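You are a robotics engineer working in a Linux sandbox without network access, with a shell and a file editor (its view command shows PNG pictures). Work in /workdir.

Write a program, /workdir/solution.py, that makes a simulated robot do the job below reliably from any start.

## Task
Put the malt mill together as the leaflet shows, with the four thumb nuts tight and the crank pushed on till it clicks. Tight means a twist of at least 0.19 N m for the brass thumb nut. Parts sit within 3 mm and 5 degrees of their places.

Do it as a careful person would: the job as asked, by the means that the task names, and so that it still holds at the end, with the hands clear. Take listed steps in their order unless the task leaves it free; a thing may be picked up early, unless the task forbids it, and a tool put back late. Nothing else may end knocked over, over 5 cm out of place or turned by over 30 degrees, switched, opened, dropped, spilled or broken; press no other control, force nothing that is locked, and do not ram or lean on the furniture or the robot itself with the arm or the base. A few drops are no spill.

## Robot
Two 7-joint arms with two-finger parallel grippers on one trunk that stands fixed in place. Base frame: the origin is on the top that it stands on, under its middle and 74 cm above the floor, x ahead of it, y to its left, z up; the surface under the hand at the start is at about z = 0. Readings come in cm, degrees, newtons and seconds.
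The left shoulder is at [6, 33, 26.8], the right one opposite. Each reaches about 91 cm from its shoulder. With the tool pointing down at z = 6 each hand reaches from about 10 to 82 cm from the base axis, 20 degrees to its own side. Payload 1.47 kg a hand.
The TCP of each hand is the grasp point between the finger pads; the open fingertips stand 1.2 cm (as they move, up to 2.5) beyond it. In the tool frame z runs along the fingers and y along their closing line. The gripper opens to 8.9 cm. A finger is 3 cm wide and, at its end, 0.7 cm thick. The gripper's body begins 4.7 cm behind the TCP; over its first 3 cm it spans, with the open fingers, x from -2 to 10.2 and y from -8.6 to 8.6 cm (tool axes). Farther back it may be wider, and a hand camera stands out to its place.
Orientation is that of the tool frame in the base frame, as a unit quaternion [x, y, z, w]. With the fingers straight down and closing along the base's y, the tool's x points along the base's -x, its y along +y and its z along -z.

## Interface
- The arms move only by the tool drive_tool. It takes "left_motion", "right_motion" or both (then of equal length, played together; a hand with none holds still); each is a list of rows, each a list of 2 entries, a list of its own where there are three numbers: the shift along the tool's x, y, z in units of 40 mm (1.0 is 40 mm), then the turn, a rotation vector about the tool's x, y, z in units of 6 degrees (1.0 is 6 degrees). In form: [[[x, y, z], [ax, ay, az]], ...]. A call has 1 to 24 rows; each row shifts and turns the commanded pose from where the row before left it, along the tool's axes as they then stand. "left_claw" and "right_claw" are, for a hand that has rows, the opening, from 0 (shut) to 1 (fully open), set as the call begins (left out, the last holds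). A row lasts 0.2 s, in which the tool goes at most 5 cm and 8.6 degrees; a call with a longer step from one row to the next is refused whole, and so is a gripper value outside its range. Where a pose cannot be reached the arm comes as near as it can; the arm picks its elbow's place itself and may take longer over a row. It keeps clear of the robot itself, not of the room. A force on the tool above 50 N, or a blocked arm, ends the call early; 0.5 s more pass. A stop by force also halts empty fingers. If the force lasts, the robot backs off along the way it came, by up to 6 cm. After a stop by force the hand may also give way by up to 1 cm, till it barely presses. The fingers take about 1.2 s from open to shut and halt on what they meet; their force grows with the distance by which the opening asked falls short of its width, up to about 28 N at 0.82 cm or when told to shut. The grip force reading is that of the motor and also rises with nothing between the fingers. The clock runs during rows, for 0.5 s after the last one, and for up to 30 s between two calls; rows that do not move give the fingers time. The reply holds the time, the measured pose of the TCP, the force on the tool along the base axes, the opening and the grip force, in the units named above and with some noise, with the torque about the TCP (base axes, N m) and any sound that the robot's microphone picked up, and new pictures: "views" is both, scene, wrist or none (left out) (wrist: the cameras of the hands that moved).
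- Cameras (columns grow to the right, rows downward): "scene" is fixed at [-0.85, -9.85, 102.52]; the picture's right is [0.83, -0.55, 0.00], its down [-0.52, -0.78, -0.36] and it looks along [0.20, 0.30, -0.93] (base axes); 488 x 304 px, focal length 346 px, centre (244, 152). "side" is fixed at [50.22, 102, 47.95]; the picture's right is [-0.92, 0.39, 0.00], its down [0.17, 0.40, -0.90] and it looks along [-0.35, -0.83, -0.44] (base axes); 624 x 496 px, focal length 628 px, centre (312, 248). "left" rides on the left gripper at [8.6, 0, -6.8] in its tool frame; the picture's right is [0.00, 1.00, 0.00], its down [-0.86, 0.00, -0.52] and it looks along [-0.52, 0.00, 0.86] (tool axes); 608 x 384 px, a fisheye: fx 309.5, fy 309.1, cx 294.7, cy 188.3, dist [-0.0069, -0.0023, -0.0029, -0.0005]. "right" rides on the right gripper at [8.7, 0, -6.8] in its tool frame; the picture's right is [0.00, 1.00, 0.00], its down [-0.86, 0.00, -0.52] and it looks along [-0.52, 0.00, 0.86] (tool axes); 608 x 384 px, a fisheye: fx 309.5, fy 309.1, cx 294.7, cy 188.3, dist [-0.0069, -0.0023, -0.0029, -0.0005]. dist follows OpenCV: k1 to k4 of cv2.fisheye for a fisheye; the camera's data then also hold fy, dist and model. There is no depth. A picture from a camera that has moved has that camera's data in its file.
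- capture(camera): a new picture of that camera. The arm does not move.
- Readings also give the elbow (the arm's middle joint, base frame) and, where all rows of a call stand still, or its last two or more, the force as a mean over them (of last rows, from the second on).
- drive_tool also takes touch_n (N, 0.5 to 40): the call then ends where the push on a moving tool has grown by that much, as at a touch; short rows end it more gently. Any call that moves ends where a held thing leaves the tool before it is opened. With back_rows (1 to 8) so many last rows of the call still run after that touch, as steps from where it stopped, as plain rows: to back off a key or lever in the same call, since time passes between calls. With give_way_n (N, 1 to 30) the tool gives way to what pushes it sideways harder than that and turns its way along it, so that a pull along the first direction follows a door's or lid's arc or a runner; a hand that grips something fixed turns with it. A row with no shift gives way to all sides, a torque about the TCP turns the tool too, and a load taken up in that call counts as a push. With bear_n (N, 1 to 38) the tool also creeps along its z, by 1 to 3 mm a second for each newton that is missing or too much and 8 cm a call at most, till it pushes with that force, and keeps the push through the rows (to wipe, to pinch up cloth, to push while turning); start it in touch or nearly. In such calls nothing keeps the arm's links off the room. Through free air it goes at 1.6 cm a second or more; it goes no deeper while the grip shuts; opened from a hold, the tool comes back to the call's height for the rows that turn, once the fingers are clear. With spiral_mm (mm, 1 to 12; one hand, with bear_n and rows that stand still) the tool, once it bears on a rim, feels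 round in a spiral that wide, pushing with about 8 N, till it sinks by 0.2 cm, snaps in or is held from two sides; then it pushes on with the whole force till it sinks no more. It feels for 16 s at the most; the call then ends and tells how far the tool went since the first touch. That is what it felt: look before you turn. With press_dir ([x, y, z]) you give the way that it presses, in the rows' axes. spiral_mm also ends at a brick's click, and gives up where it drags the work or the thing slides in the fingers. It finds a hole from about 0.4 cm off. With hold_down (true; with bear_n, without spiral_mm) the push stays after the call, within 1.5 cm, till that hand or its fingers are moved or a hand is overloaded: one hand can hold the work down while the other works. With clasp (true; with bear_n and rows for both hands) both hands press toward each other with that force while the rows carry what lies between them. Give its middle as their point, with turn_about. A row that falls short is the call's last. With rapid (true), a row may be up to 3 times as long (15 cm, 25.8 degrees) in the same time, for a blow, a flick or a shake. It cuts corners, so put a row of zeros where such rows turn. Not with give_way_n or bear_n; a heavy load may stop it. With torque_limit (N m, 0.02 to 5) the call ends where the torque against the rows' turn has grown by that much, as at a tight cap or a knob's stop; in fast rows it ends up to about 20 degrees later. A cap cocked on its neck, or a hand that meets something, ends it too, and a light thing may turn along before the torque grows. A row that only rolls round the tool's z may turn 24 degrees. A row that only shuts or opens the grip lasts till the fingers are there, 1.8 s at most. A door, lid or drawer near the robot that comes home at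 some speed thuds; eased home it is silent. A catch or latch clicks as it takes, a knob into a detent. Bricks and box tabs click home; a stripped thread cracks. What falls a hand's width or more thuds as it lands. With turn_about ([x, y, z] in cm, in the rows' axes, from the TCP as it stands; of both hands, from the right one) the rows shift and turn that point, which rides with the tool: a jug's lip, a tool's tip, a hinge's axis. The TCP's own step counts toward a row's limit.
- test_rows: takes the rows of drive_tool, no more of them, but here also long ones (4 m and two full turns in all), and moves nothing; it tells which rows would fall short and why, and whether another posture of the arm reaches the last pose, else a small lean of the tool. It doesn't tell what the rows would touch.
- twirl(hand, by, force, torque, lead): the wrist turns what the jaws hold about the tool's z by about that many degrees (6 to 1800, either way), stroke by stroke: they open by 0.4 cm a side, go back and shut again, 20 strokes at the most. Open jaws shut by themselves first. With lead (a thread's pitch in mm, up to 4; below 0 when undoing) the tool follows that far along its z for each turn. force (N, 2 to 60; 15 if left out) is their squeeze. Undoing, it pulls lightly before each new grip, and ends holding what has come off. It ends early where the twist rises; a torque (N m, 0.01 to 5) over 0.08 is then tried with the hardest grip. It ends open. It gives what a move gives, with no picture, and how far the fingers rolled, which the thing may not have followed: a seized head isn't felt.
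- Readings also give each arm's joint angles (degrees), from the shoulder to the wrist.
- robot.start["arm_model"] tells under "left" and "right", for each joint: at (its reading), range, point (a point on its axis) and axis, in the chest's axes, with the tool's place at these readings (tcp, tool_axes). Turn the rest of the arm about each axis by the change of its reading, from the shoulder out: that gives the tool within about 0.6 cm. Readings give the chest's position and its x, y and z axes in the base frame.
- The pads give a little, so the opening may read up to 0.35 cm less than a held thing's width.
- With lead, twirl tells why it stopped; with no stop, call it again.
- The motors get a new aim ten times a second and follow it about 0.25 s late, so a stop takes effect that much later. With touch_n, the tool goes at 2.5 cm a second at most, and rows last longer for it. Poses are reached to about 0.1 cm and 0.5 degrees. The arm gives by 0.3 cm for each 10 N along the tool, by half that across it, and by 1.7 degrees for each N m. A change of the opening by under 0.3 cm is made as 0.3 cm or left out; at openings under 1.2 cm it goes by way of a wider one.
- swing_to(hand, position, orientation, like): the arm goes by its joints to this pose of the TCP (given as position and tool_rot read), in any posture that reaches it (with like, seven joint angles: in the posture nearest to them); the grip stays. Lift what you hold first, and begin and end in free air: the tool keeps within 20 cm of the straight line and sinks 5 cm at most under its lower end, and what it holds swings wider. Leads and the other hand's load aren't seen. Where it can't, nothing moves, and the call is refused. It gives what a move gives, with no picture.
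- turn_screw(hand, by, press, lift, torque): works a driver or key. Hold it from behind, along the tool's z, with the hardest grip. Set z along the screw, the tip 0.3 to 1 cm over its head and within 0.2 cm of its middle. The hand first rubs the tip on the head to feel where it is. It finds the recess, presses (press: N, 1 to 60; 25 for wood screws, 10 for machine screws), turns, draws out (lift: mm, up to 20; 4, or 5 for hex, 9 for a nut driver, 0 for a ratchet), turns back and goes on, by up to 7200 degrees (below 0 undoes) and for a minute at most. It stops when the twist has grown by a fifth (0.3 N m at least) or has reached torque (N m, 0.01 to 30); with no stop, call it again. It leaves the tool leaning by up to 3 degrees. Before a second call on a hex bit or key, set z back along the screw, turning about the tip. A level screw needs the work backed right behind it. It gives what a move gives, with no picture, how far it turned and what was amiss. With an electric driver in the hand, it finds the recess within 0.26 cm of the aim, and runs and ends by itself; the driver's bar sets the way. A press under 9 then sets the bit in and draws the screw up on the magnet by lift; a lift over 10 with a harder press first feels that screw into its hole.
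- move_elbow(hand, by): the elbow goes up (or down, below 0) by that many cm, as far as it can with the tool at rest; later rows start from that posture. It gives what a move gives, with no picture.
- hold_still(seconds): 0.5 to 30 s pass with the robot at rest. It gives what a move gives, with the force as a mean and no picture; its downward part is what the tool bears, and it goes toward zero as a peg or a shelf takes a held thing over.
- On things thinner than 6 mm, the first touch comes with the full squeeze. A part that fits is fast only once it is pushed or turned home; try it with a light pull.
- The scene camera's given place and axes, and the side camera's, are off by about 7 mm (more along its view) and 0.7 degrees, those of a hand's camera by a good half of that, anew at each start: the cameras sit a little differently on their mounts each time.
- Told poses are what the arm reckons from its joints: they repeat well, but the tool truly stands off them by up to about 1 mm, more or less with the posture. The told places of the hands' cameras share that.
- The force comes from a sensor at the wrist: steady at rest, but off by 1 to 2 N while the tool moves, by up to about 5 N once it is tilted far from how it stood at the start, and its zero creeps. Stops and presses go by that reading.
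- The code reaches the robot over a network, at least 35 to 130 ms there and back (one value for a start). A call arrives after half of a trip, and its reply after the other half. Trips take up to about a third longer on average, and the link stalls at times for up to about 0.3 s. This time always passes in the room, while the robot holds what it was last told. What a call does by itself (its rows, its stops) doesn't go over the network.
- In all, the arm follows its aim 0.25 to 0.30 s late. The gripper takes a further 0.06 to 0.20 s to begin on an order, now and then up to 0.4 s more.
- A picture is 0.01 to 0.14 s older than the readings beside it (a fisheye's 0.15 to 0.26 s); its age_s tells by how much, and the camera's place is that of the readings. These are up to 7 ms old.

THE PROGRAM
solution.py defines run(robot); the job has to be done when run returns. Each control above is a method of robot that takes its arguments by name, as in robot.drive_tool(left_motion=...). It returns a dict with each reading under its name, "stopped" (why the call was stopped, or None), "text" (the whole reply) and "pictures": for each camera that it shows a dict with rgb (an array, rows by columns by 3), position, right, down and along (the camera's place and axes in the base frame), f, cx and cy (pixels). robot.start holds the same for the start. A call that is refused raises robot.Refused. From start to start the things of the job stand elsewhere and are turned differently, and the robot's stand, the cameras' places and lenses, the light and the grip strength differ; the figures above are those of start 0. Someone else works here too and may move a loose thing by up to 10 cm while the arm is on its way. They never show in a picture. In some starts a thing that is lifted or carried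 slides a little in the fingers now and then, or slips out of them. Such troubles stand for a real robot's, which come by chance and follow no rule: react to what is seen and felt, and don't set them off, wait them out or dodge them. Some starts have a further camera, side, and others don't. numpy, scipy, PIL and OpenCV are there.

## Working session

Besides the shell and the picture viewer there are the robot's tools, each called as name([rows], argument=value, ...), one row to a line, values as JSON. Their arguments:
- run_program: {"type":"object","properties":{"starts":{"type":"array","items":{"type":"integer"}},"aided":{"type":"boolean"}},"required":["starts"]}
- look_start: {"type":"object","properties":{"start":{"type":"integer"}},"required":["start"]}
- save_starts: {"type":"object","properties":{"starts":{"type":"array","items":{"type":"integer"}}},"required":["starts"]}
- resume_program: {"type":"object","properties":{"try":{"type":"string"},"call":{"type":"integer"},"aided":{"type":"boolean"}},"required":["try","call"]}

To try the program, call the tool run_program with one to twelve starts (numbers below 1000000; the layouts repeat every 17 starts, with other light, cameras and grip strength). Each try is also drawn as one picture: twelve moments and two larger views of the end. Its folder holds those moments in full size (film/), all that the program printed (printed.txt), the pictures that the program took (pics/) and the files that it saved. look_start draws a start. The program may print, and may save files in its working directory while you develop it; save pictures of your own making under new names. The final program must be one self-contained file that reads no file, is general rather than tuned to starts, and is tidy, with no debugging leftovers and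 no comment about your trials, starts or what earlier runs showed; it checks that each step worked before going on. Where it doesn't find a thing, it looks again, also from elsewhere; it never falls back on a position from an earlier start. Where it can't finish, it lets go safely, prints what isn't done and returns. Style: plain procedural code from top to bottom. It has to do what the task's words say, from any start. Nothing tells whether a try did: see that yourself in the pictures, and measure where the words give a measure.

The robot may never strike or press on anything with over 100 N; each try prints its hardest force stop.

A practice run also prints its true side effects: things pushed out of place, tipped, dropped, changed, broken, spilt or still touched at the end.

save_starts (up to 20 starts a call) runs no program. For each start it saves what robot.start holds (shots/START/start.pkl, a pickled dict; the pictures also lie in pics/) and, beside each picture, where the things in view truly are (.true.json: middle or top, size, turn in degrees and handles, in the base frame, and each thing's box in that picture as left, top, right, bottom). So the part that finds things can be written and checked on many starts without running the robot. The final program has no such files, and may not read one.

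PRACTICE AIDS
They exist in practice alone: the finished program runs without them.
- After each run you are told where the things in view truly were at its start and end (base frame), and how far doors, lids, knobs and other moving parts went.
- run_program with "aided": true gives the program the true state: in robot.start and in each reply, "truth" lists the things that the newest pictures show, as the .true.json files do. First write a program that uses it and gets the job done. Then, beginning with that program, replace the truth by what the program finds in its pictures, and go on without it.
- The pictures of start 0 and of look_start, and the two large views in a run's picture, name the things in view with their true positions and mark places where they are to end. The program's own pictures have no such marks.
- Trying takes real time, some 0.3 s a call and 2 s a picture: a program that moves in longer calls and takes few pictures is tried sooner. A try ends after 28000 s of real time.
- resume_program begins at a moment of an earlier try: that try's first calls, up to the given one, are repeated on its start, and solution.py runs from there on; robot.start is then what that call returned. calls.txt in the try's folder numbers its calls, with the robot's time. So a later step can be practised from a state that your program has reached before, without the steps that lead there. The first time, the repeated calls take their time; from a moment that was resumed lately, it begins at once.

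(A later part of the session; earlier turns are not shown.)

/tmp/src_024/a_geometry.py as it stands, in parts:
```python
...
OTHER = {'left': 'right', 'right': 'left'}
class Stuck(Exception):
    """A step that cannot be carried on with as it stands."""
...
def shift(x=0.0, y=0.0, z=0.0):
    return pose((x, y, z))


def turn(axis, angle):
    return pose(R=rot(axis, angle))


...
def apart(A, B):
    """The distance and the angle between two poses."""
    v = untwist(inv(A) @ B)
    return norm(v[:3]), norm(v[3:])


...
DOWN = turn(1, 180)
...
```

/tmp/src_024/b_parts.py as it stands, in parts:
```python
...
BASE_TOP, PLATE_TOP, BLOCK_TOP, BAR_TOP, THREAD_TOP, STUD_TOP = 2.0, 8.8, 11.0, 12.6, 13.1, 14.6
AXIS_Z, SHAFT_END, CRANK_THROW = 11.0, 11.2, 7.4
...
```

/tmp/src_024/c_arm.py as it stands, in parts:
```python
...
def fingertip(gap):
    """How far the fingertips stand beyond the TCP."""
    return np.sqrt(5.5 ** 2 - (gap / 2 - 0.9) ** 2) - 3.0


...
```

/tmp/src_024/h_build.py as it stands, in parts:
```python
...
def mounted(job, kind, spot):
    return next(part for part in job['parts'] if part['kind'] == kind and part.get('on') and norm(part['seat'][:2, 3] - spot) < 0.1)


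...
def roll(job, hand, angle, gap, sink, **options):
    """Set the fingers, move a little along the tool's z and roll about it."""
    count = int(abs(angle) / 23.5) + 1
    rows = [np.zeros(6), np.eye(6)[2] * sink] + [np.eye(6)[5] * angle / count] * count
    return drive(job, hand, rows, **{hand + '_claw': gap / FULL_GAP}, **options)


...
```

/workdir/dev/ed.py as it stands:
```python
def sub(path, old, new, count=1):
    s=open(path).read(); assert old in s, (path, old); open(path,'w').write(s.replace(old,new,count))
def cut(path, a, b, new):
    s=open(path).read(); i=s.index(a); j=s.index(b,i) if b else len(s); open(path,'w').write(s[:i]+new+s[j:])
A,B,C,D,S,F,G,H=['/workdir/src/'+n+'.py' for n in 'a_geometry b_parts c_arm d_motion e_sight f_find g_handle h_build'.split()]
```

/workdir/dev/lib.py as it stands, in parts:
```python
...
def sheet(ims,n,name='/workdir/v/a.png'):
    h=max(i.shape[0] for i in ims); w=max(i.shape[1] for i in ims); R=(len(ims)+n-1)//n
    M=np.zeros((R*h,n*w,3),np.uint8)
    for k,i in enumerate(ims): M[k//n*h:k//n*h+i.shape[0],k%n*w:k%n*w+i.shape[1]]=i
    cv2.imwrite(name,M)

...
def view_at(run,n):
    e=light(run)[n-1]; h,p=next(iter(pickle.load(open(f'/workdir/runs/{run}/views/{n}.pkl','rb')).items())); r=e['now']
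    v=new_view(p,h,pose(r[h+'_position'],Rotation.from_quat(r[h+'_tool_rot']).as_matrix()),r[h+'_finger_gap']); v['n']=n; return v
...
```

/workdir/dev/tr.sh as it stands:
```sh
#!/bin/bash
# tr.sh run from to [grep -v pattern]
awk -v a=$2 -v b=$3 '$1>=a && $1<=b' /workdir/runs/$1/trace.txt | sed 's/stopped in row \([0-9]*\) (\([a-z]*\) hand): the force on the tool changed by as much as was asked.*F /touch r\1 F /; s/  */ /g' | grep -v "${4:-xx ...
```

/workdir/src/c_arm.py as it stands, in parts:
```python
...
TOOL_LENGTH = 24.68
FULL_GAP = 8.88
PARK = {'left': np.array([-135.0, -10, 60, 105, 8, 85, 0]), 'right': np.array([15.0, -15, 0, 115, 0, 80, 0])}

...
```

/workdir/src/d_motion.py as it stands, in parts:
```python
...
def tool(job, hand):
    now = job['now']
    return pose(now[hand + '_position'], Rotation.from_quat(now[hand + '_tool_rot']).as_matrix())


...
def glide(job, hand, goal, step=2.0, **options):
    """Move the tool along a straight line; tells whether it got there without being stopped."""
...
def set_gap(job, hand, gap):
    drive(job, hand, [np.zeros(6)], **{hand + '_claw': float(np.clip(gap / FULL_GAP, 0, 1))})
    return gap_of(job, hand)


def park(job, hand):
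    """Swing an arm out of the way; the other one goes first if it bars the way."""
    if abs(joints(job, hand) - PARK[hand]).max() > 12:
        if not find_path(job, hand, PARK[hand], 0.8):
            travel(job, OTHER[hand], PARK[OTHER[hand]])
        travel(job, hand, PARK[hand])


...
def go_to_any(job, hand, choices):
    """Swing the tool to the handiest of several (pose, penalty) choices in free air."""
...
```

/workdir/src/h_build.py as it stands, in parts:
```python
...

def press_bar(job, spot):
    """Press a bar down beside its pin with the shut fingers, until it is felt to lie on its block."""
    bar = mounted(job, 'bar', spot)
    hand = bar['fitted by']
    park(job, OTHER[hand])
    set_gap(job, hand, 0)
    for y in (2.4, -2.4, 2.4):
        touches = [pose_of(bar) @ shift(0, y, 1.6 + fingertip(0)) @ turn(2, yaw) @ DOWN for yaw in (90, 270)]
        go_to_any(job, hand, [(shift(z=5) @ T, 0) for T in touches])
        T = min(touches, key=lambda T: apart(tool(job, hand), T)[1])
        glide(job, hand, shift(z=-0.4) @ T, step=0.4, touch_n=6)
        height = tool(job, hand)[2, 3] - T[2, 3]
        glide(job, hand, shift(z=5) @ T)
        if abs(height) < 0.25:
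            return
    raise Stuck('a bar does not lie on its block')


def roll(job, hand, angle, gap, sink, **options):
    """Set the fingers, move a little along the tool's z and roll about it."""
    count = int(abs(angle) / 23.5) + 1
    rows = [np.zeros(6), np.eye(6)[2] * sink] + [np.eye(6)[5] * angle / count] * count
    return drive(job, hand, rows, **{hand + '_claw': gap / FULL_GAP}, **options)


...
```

```bash
cd /workdir && dev/tr.sh 024_start204 95 145 | grep "inserted\|mount_part" | cut -c1-150; grep -h "match mount_part \(idler\|drive\)" runs/02[24]_*/trace.txt runs/019_*/trace.txt | sed 's/  */ /g' | cut -c1-110; grep -h -A1 "STEP press_bar" runs/02[24]_*/trace.txt | grep -c STOP;  grep -h "pressed z" runs/02[24]_*/trace.txt runs/019_*/trace.txt | grep -v "1\.[12]" | awk '{printf "%s ",$5}'; cat > /tmp/t.py <<'E'
exec(open('/workdir/dev/lib.py').read())
run='024_start204'; ims=[]
for n in (158,163):
    v=view_at(run,n); im=v['picture']['rgb'][::-1,::-1,::-1]; ims.append(cv2.resize(im[40:340,120:520],None,fx=2,fy=2,interpolation=cv2.INTER_CUBIC))
sheet(ims,2)
E
python3 /tmp/t.py
```

```text
 95 205 match mount_part block 0.77 167 off [ 6.03 -0.03 8.6 -0.54 -1.19 -179.95]
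 95 205 STEP mount_part idler
 115 238 inserted [-0.1 0.05 0.07 -0.1 0.2 0.12] F [ 0.9 -1.23 -0.7 ] T [0.25, 0.12, 0.06]
 118 242 match mount_part idler 0.74 130 off [-0.2 1.61 10.88 0.11 0.15 0.12]
 118 242 STEP mount_part drive
 138 275 inserted [ 0.16 -0.01 0.02 0. -0.41 0.1 ] F [-0.36 -1.2 -4.6 ] T [-0.02, 0.01, -0.04]
 141 278 match mount_part drive 0.50 129 off [ 0.09 -1.54 10.92 52.02 -0.5 0.01]
 141 278 STEP mount_part bar
 164 277 match mount_part idler 0.70 154 off [ -0.02 1.66 11.03 -0.08 -0.05 -179.99]
 185 312 match mount_part drive 0.74 141 off [-0.02 -1.45 10.94 52.2 -0.63 -0.58]
 116 217 match mount_part idler 0.69 141 off [ 0.09 1.61 11. 0.03 -0.04 179.8 ]
 136 246 match mount_part drive 0.63 125 off [ 0.05 -1.59 11. 52.08 -0.54 -0.22]
 171 301 match mount_part idler 0.66 154 off [ -0.05 1.64 11.12 -1.02 0.09 179.89]
 193 332 match mount_part drive 0.63 124 off [ 0.19 -1.57 10.99 51.96 -0.33 -0.1 ]
 118 242 match mount_part idler 0.74 130 off [-0.2 1.61 10.88 0.11 0.15 0.12]
 141 278 match mount_part drive 0.50 129 off [ 0.09 -1.54 10.92 52.02 -0.5 0.01]
 116 218 match mount_part idler 0.61 149 off [ 0.07 1.58 10.96 0.1 -0.18 -0.33]
 137 251 match mount_part drive 0.74 136 off [-0.14 -1.64 10.97 52.05 0.46 0.1 ]
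 137 258 match mount_part idler 0.63 148 off [-0.08 1.59 11.01 0.17 -0.27 0.51]
 160 295 match mount_part drive 0.54 127 off [ 0.11 -1.52 10.96 52.16 0.04 0.16]
 163 302 match mount_part idler 0.69 145 off [ 0.2 1.72 10.99 0. -0.2 -179.85]
 184 338 match mount_part drive 0.69 139 off [-0.06 -1.52 10.94 52.06 0.26 -0.41]
 140 251 match mount_part idler 0.67 148 off [-0.09 1.61 10.99 0.13 -0.22 0.12]
 162 286 match mount_part drive 0.75 127 off [ 0.03 -1.51 10.9 52.21 -0.29 0.07]
 168 304 match mount_part idler 0.65 138 off [-0.1 1.63 10.95 0.23 -0.51 0.15]
 191 343 match mount_part drive 0.56 123 off [ 0.09 -1.47 10.92 52.17 1. 0.72]
 135 260 match mount_part idler 0.77 140 off [-0.07 1.65 10.92 0.11 -0.61 0.24]
 158 298 match mount_part drive 0.59 132 off [ 0.05 -1.54 10.92 52.07 -0.84 -0.24]
 164 283 match mount_part idler 0.66 146 off [ 0.15 1.59 10.96 0.17 0.05 -179.7 ]
 185 312 match mount_part drive 0.74 134 off [ 0.05 -1.6 10.93 52.08 -0.13 0.26]
13
0.00 0.02 0.02 -0.09 -0.10 -0.04 0.05 0.05 -0.00 -0.10 -0.06 0.03 -0.01 -0.02 0.01 -0.03 -0.02 -0.02 -0.12 -0.08 
```

View /workdir/v/a.png

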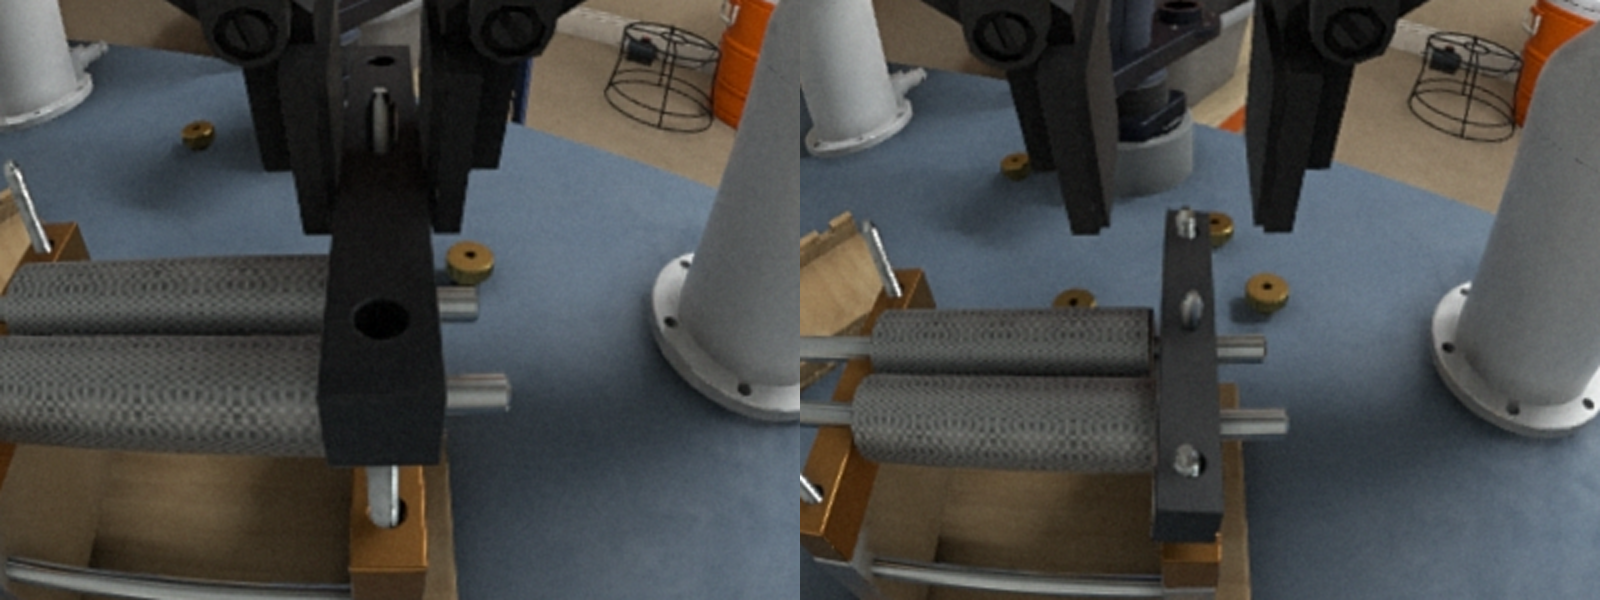

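```bash
cd /workdir && cat > /tmp/e.py <<'E'
exec(open('/workdir/dev/ed.py').read())
cut(H,"def press_bar(","def roll(",'''def point_at(job, hand, point):
    """Swing the shut fingers above a point of the mill, their flats facing along the rollers; gives the tool pose with the tips on it."""
    poses = [job['frame']['pose'] @ shift(*point) @ turn(2, yaw) @ DOWN @ shift(z=-fingertip(0)) for yaw in (90, 270)]
    go_to_any(job, hand, [(shift(z=5) @ T, 0) for T in poses])
    return min(poses, key=lambda T: apart(tool(job, hand), T)[1])


def centre_rollers(job, hand, side, beyond):
    """Push the shaft ends on one side of the mill in to their places, or a little beyond."""
    inward = -side * job['frame']['pose'][:3, 0]
    for y, end in ((2.2, 8.8), (-2.2, SHAFT_END if side > 0 else 8.8)):
        T = point_at(job, hand, (side * (end + FINGERTIP_THICKNESS + 0.8), y, AXIS_Z - 0.5))
        if glide(job, hand, T, step=0.5, touch_n=6):
            glide(job, hand, shift(*inward * (0.8 + beyond)) @ T, step=0.15, touch_n=12)
            glide(job, hand, T)
        glide(job, hand, shift(z=5) @ T)


def press_bar(job, spot):
    """Press a bar down beside its pin until it is felt to lie on its block. It stays high where a roller's barrel is under it."""
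    hand = mounted(job, 'bar', spot)['fitted by']
    park(job, OTHER[hand])
    set_gap(job, hand, 0)
    for attempt, y in enumerate((2.4, -2.4, 2.4)):
        if attempt:
            centre_rollers(job, hand, np.sign(spot[0]), 0.15 * (attempt - 1))
        T = point_at(job, hand, (spot[0], y, BAR_TOP))
        glide(job, hand, shift(z=-0.4) @ T, step=0.4, touch_n=6)
        height = tool(job, hand)[2, 3] - T[2, 3]
        glide(job, hand, shift(z=5) @ T)
        if abs(height) < 0.25:
            return
    raise Stuck('a bar does not lie on its block')


''')
sub(C,"FULL_GAP = 8.88\n","FULL_GAP, FINGERTIP_THICKNESS = 8.88, 0.7\n")
E
python3 /tmp/e.py; dev/tr.sh 024_start212 535 675 "xxx" | cut -c1-150 | awk '!/ load / || NR%3==0' | head -90; cat dev/res.py | head -30
```

```text
 535 1145 STEP mount_part hopper
 535 1145 plan plan_from hopper [37.99 59.87] ('left', 6, 'pitch 0', array([32. , 21.1])) 0.1s
 538 1151 match take hopper 0.79 569 [37.8 60.03 0. ] -25.8
 541 1154 match take hopper 0.74 536 [37.89 59.95 0.01] -25.8
 543 1158 took hopper left 0.28 25.20
 548 1165 search hopper 0.75 [ 0.01 0.1 -0.02 -0.13 -0.19 0.15]
 548 1165 match sight_frame frame 0.71 445 [31.96 21.21 0.04] -78.3
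 550 1168 search hopper 0.76 [ 0. 0.1 -0.06 -0.28 -0.08 0.15]
 550 1168 match sight_frame frame 0.65 376 [31.94 21.11 0.02] -78.7
 552 1172 STOP touch r7 F [0.5, 0.6, -0.3] T [-0.05, 0.03, -0.03]
 552 1172 inserted [-0.02 0.12 0.06 -0.13 0.09 0.16] F [-0.49 0.61 -0.3 ] T [-0.05, 0.03, -0.03]
 555 1175 match mount_part hopper 0.76 566 off [ 0.04 -0.04 12.68 0.14 -0.24 0.15]
 555 1175 STEP mount_crank 
 555 1175 plan plan_from crank [28.38 0.21] ('right', 14, 'pitch 15', array([32.3, 11.4])) 0.1s
 555 1175 path left 0.80 1 0.0s
 559 1184 match take crank 0.80 158 [28.32 0.38 1.21] -81.4
 562 1187 match take crank 0.72 133 [28.33 0.37 1.22] -81.4
 564 1190 took crank right 2.40 27.80
 567 1194 search crank 0.73 [ 0.07 0.05 -0.02 -0.04 0.55 0.1 ]
 567 1194 match sight_frame frame 0.81 215 [32.01 21.37 0.04] -79.5
 569 1197 search crank 0.77 [ 0.11 0.07 -0.06 0.4 0.33 0.13]
 569 1197 match sight_frame frame 0.77 163 [31.84 21.44 0.03] -78.4
 571 1201 STOP touch r8 F [0.9, -0.2, -0.7] T [-0.16, 0.1, 0.13]
 571 1201 inserted [ 0.1 0.05 -0.11 -0.06 -0.41 -0.03] F [ 0.38 0.84 -0.7 ] T [-0.16, 0.1, 0.13]
 575 1211 hold left [-1.9 -0.3 20.3] [-9.57 5.01 3.94] 0.5s
 576 1212 load [ 4.75 0.25 1. -0.01 -0.13 -0.18] [10.38 -1.54 10.91] 2.40
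 579 1214 load [ 9.57 0.9 1.4 0.01 -0.09 -0.13] [10.31 -1.48 10.9 ] 2.40
 582 1217 load [13.48 0.51 2.3 0.01 0.03 -0.19] [10.2 -1.43 10.9 ] 2.45
 585 1219 load [15.36 0.23 2.4 0.06 -0.07 -0.25] [10.11 -1.38 10.88] 2.48
 588 1222 load [17.5 1.73 2.9 0.02 -0.03 -0.27] [ 9.95 -1.32 10.91] 2.52
 590 1224 text: heard: snap
 590 1224 load [19.35 2.78 2. -0.07 0.12 -0.28] [ 9.66 -1.19 10.87] 2.55
 593 1226 load [ 5.7 3.94 0.3 0.01 -0.07 0.31] [ 9.75 -1.37 10.91] 2.52
 596 1228 load [-3.38 2.94 -0.2 -0.06 -0.1 0.71] [10.02 -1.57 11.03] 2.45
 599 1231 load [-2.71 -0.77 1.8 -0.03 -0.05 0.09] [10.2 -1.64 11.05] 2.40
 603 1235 load [-1. 0.1 0.3 -0.04 -0.02 0.1 ] [10.55 -1.6 10.95] 2.40
 604 1238 text: heard: pop
 604 1238 PRINT Mishap: the crank has not clicked home
 613 1252 path right 0.80 1 0.0s
 616 1258 plan plan_from crank [28.33 0.37] ('right', 19, 'pitch 25', array([32.2, 11.7])) 0.1s
 616 1258 path left 0.80 1 0.0s
 620 1268 match take crank 0.81 169 [28.46 0.22 1.21] -81.4
 623 1271 match take crank 0.81 168 [28.45 0.22 1.2 ] -81.4
 625 1274 took crank right 2.40 28.00
 628 1278 search crank 0.88 [-0.1 0.05 0.12 0.28 0.51 0.03]
 628 1278 match sight_frame frame 0.54 85 [31.78 21.33 -0.02] -77.4
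 630 1282 search crank 0.88 [-0.11 0.06 0.14 0.36 0.48 0.12]
 630 1282 match sight_frame frame 0.67 245 [31.96 21.18 -0.06] -78.8
 632 1284 search crank 0.89 [-0.11 0.06 0.14 0.42 0.46 0.16]
 632 1284 match sight_frame frame 0.66 209 [31.83 21.22 -0.05] -78.0
 634 1288 STOP touch r8 F [0.8, 0.6, -1.0] T [-0.12, 0.07, 0.09]
 634 1288 inserted [ 0.31 0.09 -0.04 -0.2 -0.16 -0.4 ] F [-0.42 0.91 -1. ] T [-0.12, 0.07, 0.09]
 638 1298 hold left [-2.2 -1.1 20. ] [-9.57 4.99 3.96] 0.5s
 638 1298 load [-0.03 0.82 0.5 -0.05 0.04 0.02] [10.66 -1.6 10.98] 2.40
 641 1301 load [ 8.84 -1.16 1.44 0.06 0.1 -0.4 ] [10.36 -1.54 10.94] 2.40
 644 1303 load [11.45 0.53 1.06 -0.01 0.1 -0.23] [10.21 -1.45 10.9 ] 2.45
 647 1306 load [14.79 0.34 1.08 -0.04 0.16 -0.27] [10.07 -1.42 10.94] 2.48
 650 1309 load [17.17 1.98 2.3 -0.05 0.14 -0.27] [ 9.86 -1.25 10.91] 2.52
 653 1311 load [18.89 2.84 1.91 0. 0.07 -0.22] [ 9.65 -1.11 10.92] 2.60
 654 1312 text: heard: snap
 655 1313 load [14.83 3.91 0.99 -0.06 0.05 0.01] [ 9.51 -1.14 10.94] 2.60
 658 1315 load [ 4.4 3.87 0.53 -0.06 0.07 0.41] [ 9.67 -1.34 11.02] 2.52
 661 1318 load [-2.35 1. 1.69 -0.05 -0.04 0.4 ] [10.04 -1.62 11.05] 2.40
 664 1320 load [-3.07 -0.48 1.18 -0.04 -0.06 0.23] [10.48 -1.61 11.06] 2.40
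 671 1330 path left 0.80 1 0.0s
 672 1332 path right 0.80 1 0.0s
 673 1334 PRINT The mill is put together.

def resumed(robot,run,n):
    L=pickle.load(open(f'/workdir/runs/{run}/log.pkl','rb'))
    job=L[n]['job']; job.update(robot=robot,now=robot.start,frame=job['parts'][0]); JOB['job']=job
    return job
def guarded(f):
    def g(robot):
        try: f(robot)
        except Exception: _print(traceback.format_exc()[-1500:]); tr(traceback.format_exc())
        finally:
            open('trace.txt','w').write('\n'.join(TRACE)+'\n'); pickle.dump(LOG,open('log.pkl','wb'))
    return g
```

```bash
cd /workdir && ls && wc -l src/*.py
```

```text
dev
fake
pics
runs
shots
solution.py
src
start0
v
  190 src/a_geometry.py
  133 src/b_parts.py
  129 src/c_arm.py
  244 src/d_motion.py
  195 src/e_sight.py
  394 src/f_find.py
  381 src/g_handle.py
  291 src/h_build.py
 1957 total
```

```bash
cd /workdir && cat src/h_build.py
```

```text
# ---------------------------------------------------------------- building the mill

UPWARD, OUTWARD = np.array([0, 0, 1.0]), np.array([1.0, 0, 0])
SLIPS = combinations(np.arange(-1.5, 1.51, 0.15), [0], np.arange(-0.6, 1.1, 0.2), [0], np.arange(-21, 22, 3), [0])
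TIGHTENING_TORQUE, STROKE, NUT_OPEN = 0.25, 258, 3.6
HOLDS = [(x, 6.4 * side, 90 * side + aside) for x in (-3, 0, 3) for side in SIDES for aside in (-25, 25)] + [(-7.7, y, 180) for y in (-5, 5)]
HUB_GIVE, HUB_STEP = np.array([0.06, 0, 0, 0, 1.5, 1.5]), np.array([0.3, 0, 0, 0, 1, 1])

# For each kind: the way back from its seat, how far back it is lined up, how far back it may be let go, and the touch force.
FITTING = {'block': (UPWARD, 6.6, 0, 8), 'idler': (UPWARD, 5, 0, 8), 'drive': (UPWARD, 5, 0, 8), 'bar': (UPWARD, 4.4, 1.4, 8),
           'nut': (UPWARD, 2.3, 0.1, 4), 'hopper': (UPWARD, 2.4, 0, 4), 'crank': (OUTWARD, 2.8, 0.2, 4)}


def sight_frame(job, view):
    """Correct the frame's pose by a picture."""
    frame = job['frame']
    before = frame['pose'] = level(frame, frame['pose'])
    refine(job, [view], [(frame, LYING)], blurs=(5, 3, 1.8, 1.1, 0.8))
    if match(job, view, frame)[0] < FAIR_MATCH:
        frame.update(pose=before, lost=True)
        raise Stuck('the frame is not where it was')


def line_up(job, part, place):
    """Bring a held part to a pose in the mill's frame, by pictures that show both."""
    wobble = 3 if part['name'] in ('hopper', 'crank') else 0.4
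    for _ in range(5):
        view = look(job, part['hand'])
        if search(job, view, part, (0.3, 0.04, 0.1, wobble, 3, 0.4), SLIPS) < FAIR_MATCH:
            raise Stuck(f"the {part['kind']} is not clearly seen between the fingers")
        sight_frame(job, view)
        goal = job['frame']['pose'] @ place
        distance, angle = apart(held_pose(job, part), goal)
        if not bring(job, part, goal, step=0.5, touch_n=6):
            raise Stuck(f"the {part['kind']} cannot be lined up")
        part['unloaded'] = job['now']
        if distance < 0.2 and angle < 1.5:
            return


def insert(job, kind, seats):
    """Take a part and slide it to one of the seats, which are alike; gives the part, still held, and the seat."""
    frame, (back, start, end, force) = job['frame'], FITTING[kind]
    ways = [[frame['pose'] @ shift(*back * distance) @ seat for distance in (start + 3, end)] for seat in seats]
    part, plan = plan_fitting(job, kind, ways)
    seat = next(seat for seat, way in zip(seats, ways) if way is plan['way'])
    take(job, part, plan)
    lift_and_carry(job, part, plan['to'])
    hand = plan['hand']

    def slide_home():
        glide(job, hand, frame['pose'] @ shift(*back * (end - 0.3)) @ seat @ inv(part['in hand']), step=0.4, touch_n=force)
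        return back @ (inv(frame['pose']) @ held_pose(job, part) - seat)[:3, 3] < end + 0.4 or not is_gripped(job, hand, part)

    def feel_round():
        ahead = -back @ (inv(tool(job, hand)) @ frame['pose'])[:3, :3].T
        drive(job, hand, [np.zeros(6)], bear_n=force + 1, spiral_mm=4, press_dir=ahead.tolist())
        return back @ (inv(frame['pose']) @ held_pose(job, part) - seat)[:3, 3] < end + 0.4 or slide_home()

    for _ in range(3):
        line_up(job, part, shift(*back * start) @ seat)
        if slide_home() or feel_round():
            return part, seat
        bring(job, part, frame['pose'] @ shift(*back * (start + 1)) @ seat)
    raise Stuck(f'the {kind} does not go onto its seat')


def mount_part(job, kind, seats):
    """Put a part on the mill and see that it stays there."""
    part, seat = insert(job, kind, seats)
    hand = part['hand']
    let_go(job, part)
    for again in (False, True):
        part['pose'] = job['frame']['pose'] @ seat
        views = pictures_of(job, hand, [(part['pose'][:3, 3], range(0, 360, 45))], (24, 30)) if again else [look(job, hand)]
        refine(job, views, [(part, (0.1, 0.1, 0.2, 1, 1, 1))])
        if views and match(job, views[0], part)[0] > 0.3:
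            part.update({'on': job['frame'], 'seat': seat, 'fitted by': hand})
            return
    lose(part)
    raise Stuck(f'the {kind} is not seen on its seat')


def mounted(job, kind, spot):
    return next(part for part in job['parts'] if part['kind'] == kind and part.get('on') and norm(part['seat'][:2, 3] - spot) < 0.1)


def point_at(job, hand, point):
    """Swing the shut fingers above a point of the mill, their flats facing along the rollers; gives the tool pose with the tips on it."""
    poses = [job['frame']['pose'] @ shift(*point) @ turn(2, yaw) @ DOWN @ shift(z=-fingertip(0)) for yaw in (90, 270)]
    go_to_any(job, hand, [(shift(z=5) @ T, 0) for T in poses])
    return min(poses, key=lambda T: apart(tool(job, hand), T)[1])


def centre_rollers(job, hand, side, beyond):
    """Push the shaft ends on one side of the mill in to their places, or a little beyond."""
    inward = -side * job['frame']['pose'][:3, 0]
    for y, end in ((2.2, 8.8), (-2.2, SHAFT_END if side > 0 else 8.8)):
        T = point_at(job, hand, (side * (end + FINGERTIP_THICKNESS + 0.8), y, AXIS_Z - 0.5))
        if glide(job, hand, T, step=0.5, touch_n=6):
            glide(job, hand, shift(*inward * (0.8 + beyond)) @ T, step=0.15, touch_n=12)
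            glide(job, hand, T)
        glide(job, hand, shift(z=5) @ T)


def press_bar(job, spot):
    """Press a bar down beside its pin until it is felt to lie on its block. It stays high where a roller's barrel is under it."""
    hand = mounted(job, 'bar', spot)['fitted by']
    park(job, OTHER[hand])
    set_gap(job, hand, 0)
    for attempt, y in enumerate((2.4, -2.4, 2.4)):
        if attempt:
            centre_rollers(job, hand, np.sign(spot[0]), 0.15 * (attempt - 1))
        T = point_at(job, hand, (spot[0], y, BAR_TOP))
        glide(job, hand, shift(z=-0.4) @ T, step=0.4, touch_n=6)
        height = tool(job, hand)[2, 3] - T[2, 3]
        glide(job, hand, shift(z=5) @ T)
        if abs(height) < 0.25:
            return
    raise Stuck('a bar does not lie on its block')


def roll(job, hand, angle, gap, sink, **options):
    """Set the fingers, move a little along the tool's z and roll about it."""
    count = int(abs(angle) / 23.5) + 1
    rows = [np.zeros(6), np.eye(6)[2] * sink] + [np.eye(6)[5] * angle / count] * count
    return drive(job, hand, rows, **{hand + '_claw': gap / FULL_GAP}, **options)


def wind_back(job, hand, sink=0.0):
    """With open fingers, roll the wrist back so far that it has room for a whole stroke."""
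    roll(job, hand, -140 - joints(job, hand)[6] * JOINT_SIGN[hand][6], NUT_OPEN, sink)


def tighten(job, spot):
    """Spin a nut down its stud, then twist it tight."""
    nut = mounted(job, 'nut', spot)
    hand, height = nut['fitted by'], BAR_TOP + 0.85 + fingertip(WIDTH['nut'])

    def round_nut(rise):
        return shift(*carry(job['frame']['pose'], (*spot, height + rise))) @ turn(2, yaw_of(tool(job, hand)) + 180) @ DOWN

    park(job, OTHER[hand])
    go_to_any(job, hand, [(round_nut(5) @ S, 0) for S in ALL_TURNS])
    wind_back(job, hand)
    sight_frame(job, look(job, hand))
    if not glide(job, hand, round_nut(0), step=0.5, touch_n=6):
        raise Stuck('the fingers cannot get round a nut')
    for _ in range(14):
        stopped = roll(job, hand, STROKE, 0, 0.13, torque_limit=0.07)['stopped']
        if not is_gripped(job, hand, nut):
            raise Stuck('a nut is not between the fingers')
        wind_back(job, hand, -0.13)
        glide(job, hand, round_nut(0))
        if stopped:
            if 'torque asked for' in (call(job, 'twirl', hand=hand, by=240, lead=1, torque=TIGHTENING_TORQUE)['stopped'] or ''):
                glide(job, hand, round_nut(HOVER))
                nut['seat'] = shift(*spot, BAR_TOP)
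                return
            wind_back(job, hand)
            glide(job, hand, round_nut(0))
    raise Stuck('a nut has not come tight')


def hold_mill(job, hand):
    """Press the shut fingers on the frame's base so that the mill stands fast."""
    set_gap(job, hand, 0)
    balls, solids, choices = tool_balls(job, hand), obstacles(job), []
    for (x, y, outward), lean, roll in itertools.product(HOLDS, (25, 35, 50), range(0, 360, 90)):
        T = job['frame']['pose'] @ shift(x, y, BASE_TOP + 1.8) @ turn(2, outward) @ turn(1, lean) @ DOWN @ turn(2, roll) @ shift(z=-fingertip(0))
        way = [T @ shift(z=-HOVER), T, shift(z=-0.5) @ T]
        if tool_room(solids, way, balls) > 0.2:
            choices.append((*best_posture(job, hand, way, balls), T))
    posture, _, T = min(choices, key=lambda choice: choice[1], default=[None] * 3)
    if posture is None:
        raise Stuck(f'the {hand} arm cannot hold the mill')
    travel(job, hand, posture)
    glide(job, hand, T, step=0.5, touch_n=6)
    drive(job, hand, [np.zeros(6)] * 12, bear_n=18, press_dir=(-T[2, :3]).tolist(), hold_down=True)


def load_on_hub(job, crank):
    """The force and moment that the crank meets at its hub, in the mill's axes, and the hub's pose in these axes."""
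    hand = crank['hand']
    hub = pose(carry(held_pose(job, crank), (0.9, 0, 0)), job['frame']['pose'][:3, :3])
    force, torque = [np.subtract(job['now'][hand + key], crank['unloaded'][hand + key]) for key in ('_contact_force', '_ft_torque')]
    moment = torque + np.cross(tool(job, hand)[:3, 3] - hub[:3, 3], force) / 100
    return np.r_[force @ hub[:3, :3], moment @ hub[:3, :3]], hub


def bear_on_hub(job, crank, pushes):
    """Step towards each push along the shaft, giving way to what would cock the hub; stops at a click and tells of it."""
    for push in pushes:
        check_grip(job, crank)
        load, hub = load_on_hub(job, crank)
        step = np.clip((load - np.eye(6)[0] * push) * HUB_GIVE, -HUB_STEP, HUB_STEP)
        seen = inv(tool(job, crank['hand'])) @ hub
        if 'snap' in drive(job, crank['hand'], [untwist(seen @ twist(step) @ inv(seen))])['text']:
            return True
    return False


def mount_crank(job):
    """Push the crank onto the drive shaft until it clicks, and try it with a light pull."""
    crank, seat = insert(job, 'crank', [shift(9.4, -SEAT_Y, AXIS_Z)])
    helper = OTHER[crank['hand']]
    try:
        hold_mill(job, helper)
    except Stuck as mishap:
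        print('Mishap:', mishap)
    clicked = bear_on_hub(job, crank, np.linspace(8, 29, 24))
    bear_on_hub(job, crank, [-4] * 12)
    glide(job, helper, tool(job, helper) @ shift(z=-HOVER))
    if not clicked or load_on_hub(job, crank)[0][0] > -2:
        bring(job, crank, shift(*4 * job['frame']['pose'][:3, 0]) @ held_pose(job, crank), step=0.4)
        raise Stuck('the crank has not clicked home')
    let_go(job, crank)
    crank.update(on=job['frame'], seat=seat @ turn(0, -90 if crank['kind'] == 'crank' else 90))


# ---------------------------------------------------------------- the whole job

def free_hands(job):
    """Lay back whatever a hand still holds, and bring the hands into free air."""
    for hand in HANDS:
        part = held_by(job, hand)
        if part:
            set_gap(job, hand, 0)
            if not is_gripped(job, hand, part):
                part['pose'] = level(part, held_pose(job, part))
                lose(part)
            elif part is job['frame']:
                set_down(job, part, level(part, held_pose(job, part)))
            else:
                travel(job, hand, part['taken from'])
                set_down(job, part, part['pose'])
        if tool(job, hand)[2, 3] < 16 or tool_room(obstacles(job), [tool(job, hand)], tool_balls(job, hand)) < 2:
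            set_gap(job, hand, gap_of(job, hand) + OPENING)
            glide(job, hand, tool(job, hand) @ shift(z=-HOVER))


def persist(job, step, *arguments):
    """Do a step, putting things right after each mishap; tells whether it was done."""
    for attempt in range(8):
        try:
            if attempt:
                place = min((tool(job, hand)[:3, 3] for hand in HANDS), key=lambda place: place[2])
                free_hands(job)
            if attempt and step is not survey:
                seek(job, place[:2])
            step(job, *arguments)
            return True
        except (Stuck, job['robot'].Refused) as mishap:
            print('Mishap:', mishap)
    return False


def plan_of_work():
    """The leaflet's steps in their order: what each achieves, its function and its arguments."""
    studs = [(x * PLATE_X, y * STUD_Y) for x, y in ((-1, -1), (1, 1), (1, -1), (-1, 1))]
    steps = [('parts found', survey), ('frame set up', set_up_frame)]
    steps += [('bearing block', mount_part, 'block', [shift(x, 0, PLATE_TOP) @ S for S in HALF_TURNS]) for x in both(PLATE_X)]
    steps += [('idler roller', mount_part, 'idler', [shift(0, SEAT_Y, AXIS_Z) @ S for S in HALF_TURNS]),
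              ('drive roller', mount_part, 'drive', [shift(0, -SEAT_Y, AXIS_Z) @ turn(0, 52)])]
    for x in both(PLATE_X):
        steps += [('bearing bar', mount_part, 'bar', [shift(x, 0, BLOCK_TOP) @ S for S in HALF_TURNS]),
                  ('bar pressed down', press_bar, (x, 0))]
    steps += [('thumb nut', mount_part, 'nut', [shift(*stud, THREAD_TOP) @ S for S in ALL_TURNS]) for stud in studs]
    steps += [('nut tightened', tighten, stud) for stud in studs]
    return steps + [('hopper', mount_part, 'hopper', [shift(z=BAR_TOP) @ S for S in HALF_TURNS]), ('crank', mount_crank)]


def withdraw(job):
    free_hands(job)
    for hand in HANDS:
        park(job, hand)


def run(robot):
    kinds = ['frame', 'leaflet', 'hopper', 'drive', 'idler', 'cradle', 'crank'] + ['block', 'bar'] * 2 + ['nut'] * 4
    parts = [{'name': kind, 'kind': kind, 'pose': shift(28, 15), 'spread': LYING, 'lost': True, 'searches': 0, 'tried grips': [], 'tried places': []}
             for kind in kinds]
    job = {'robot': robot, 'now': robot.start, 'room': np.concatenate([ROOM, UNSEEN]), 'parts': parts, 'frame': parts[0]}
    steps = plan_of_work()
    while steps and persist(job, *steps[0][1:]):
        steps.pop(0)
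    try:
        withdraw(job)
    except (Stuck, robot.Refused) as mishap:
        print('Mishap:', mishap)
    print('Not done: ' + ', '.join(step[0] for step in steps) if steps else 'The mill is put together.')
```

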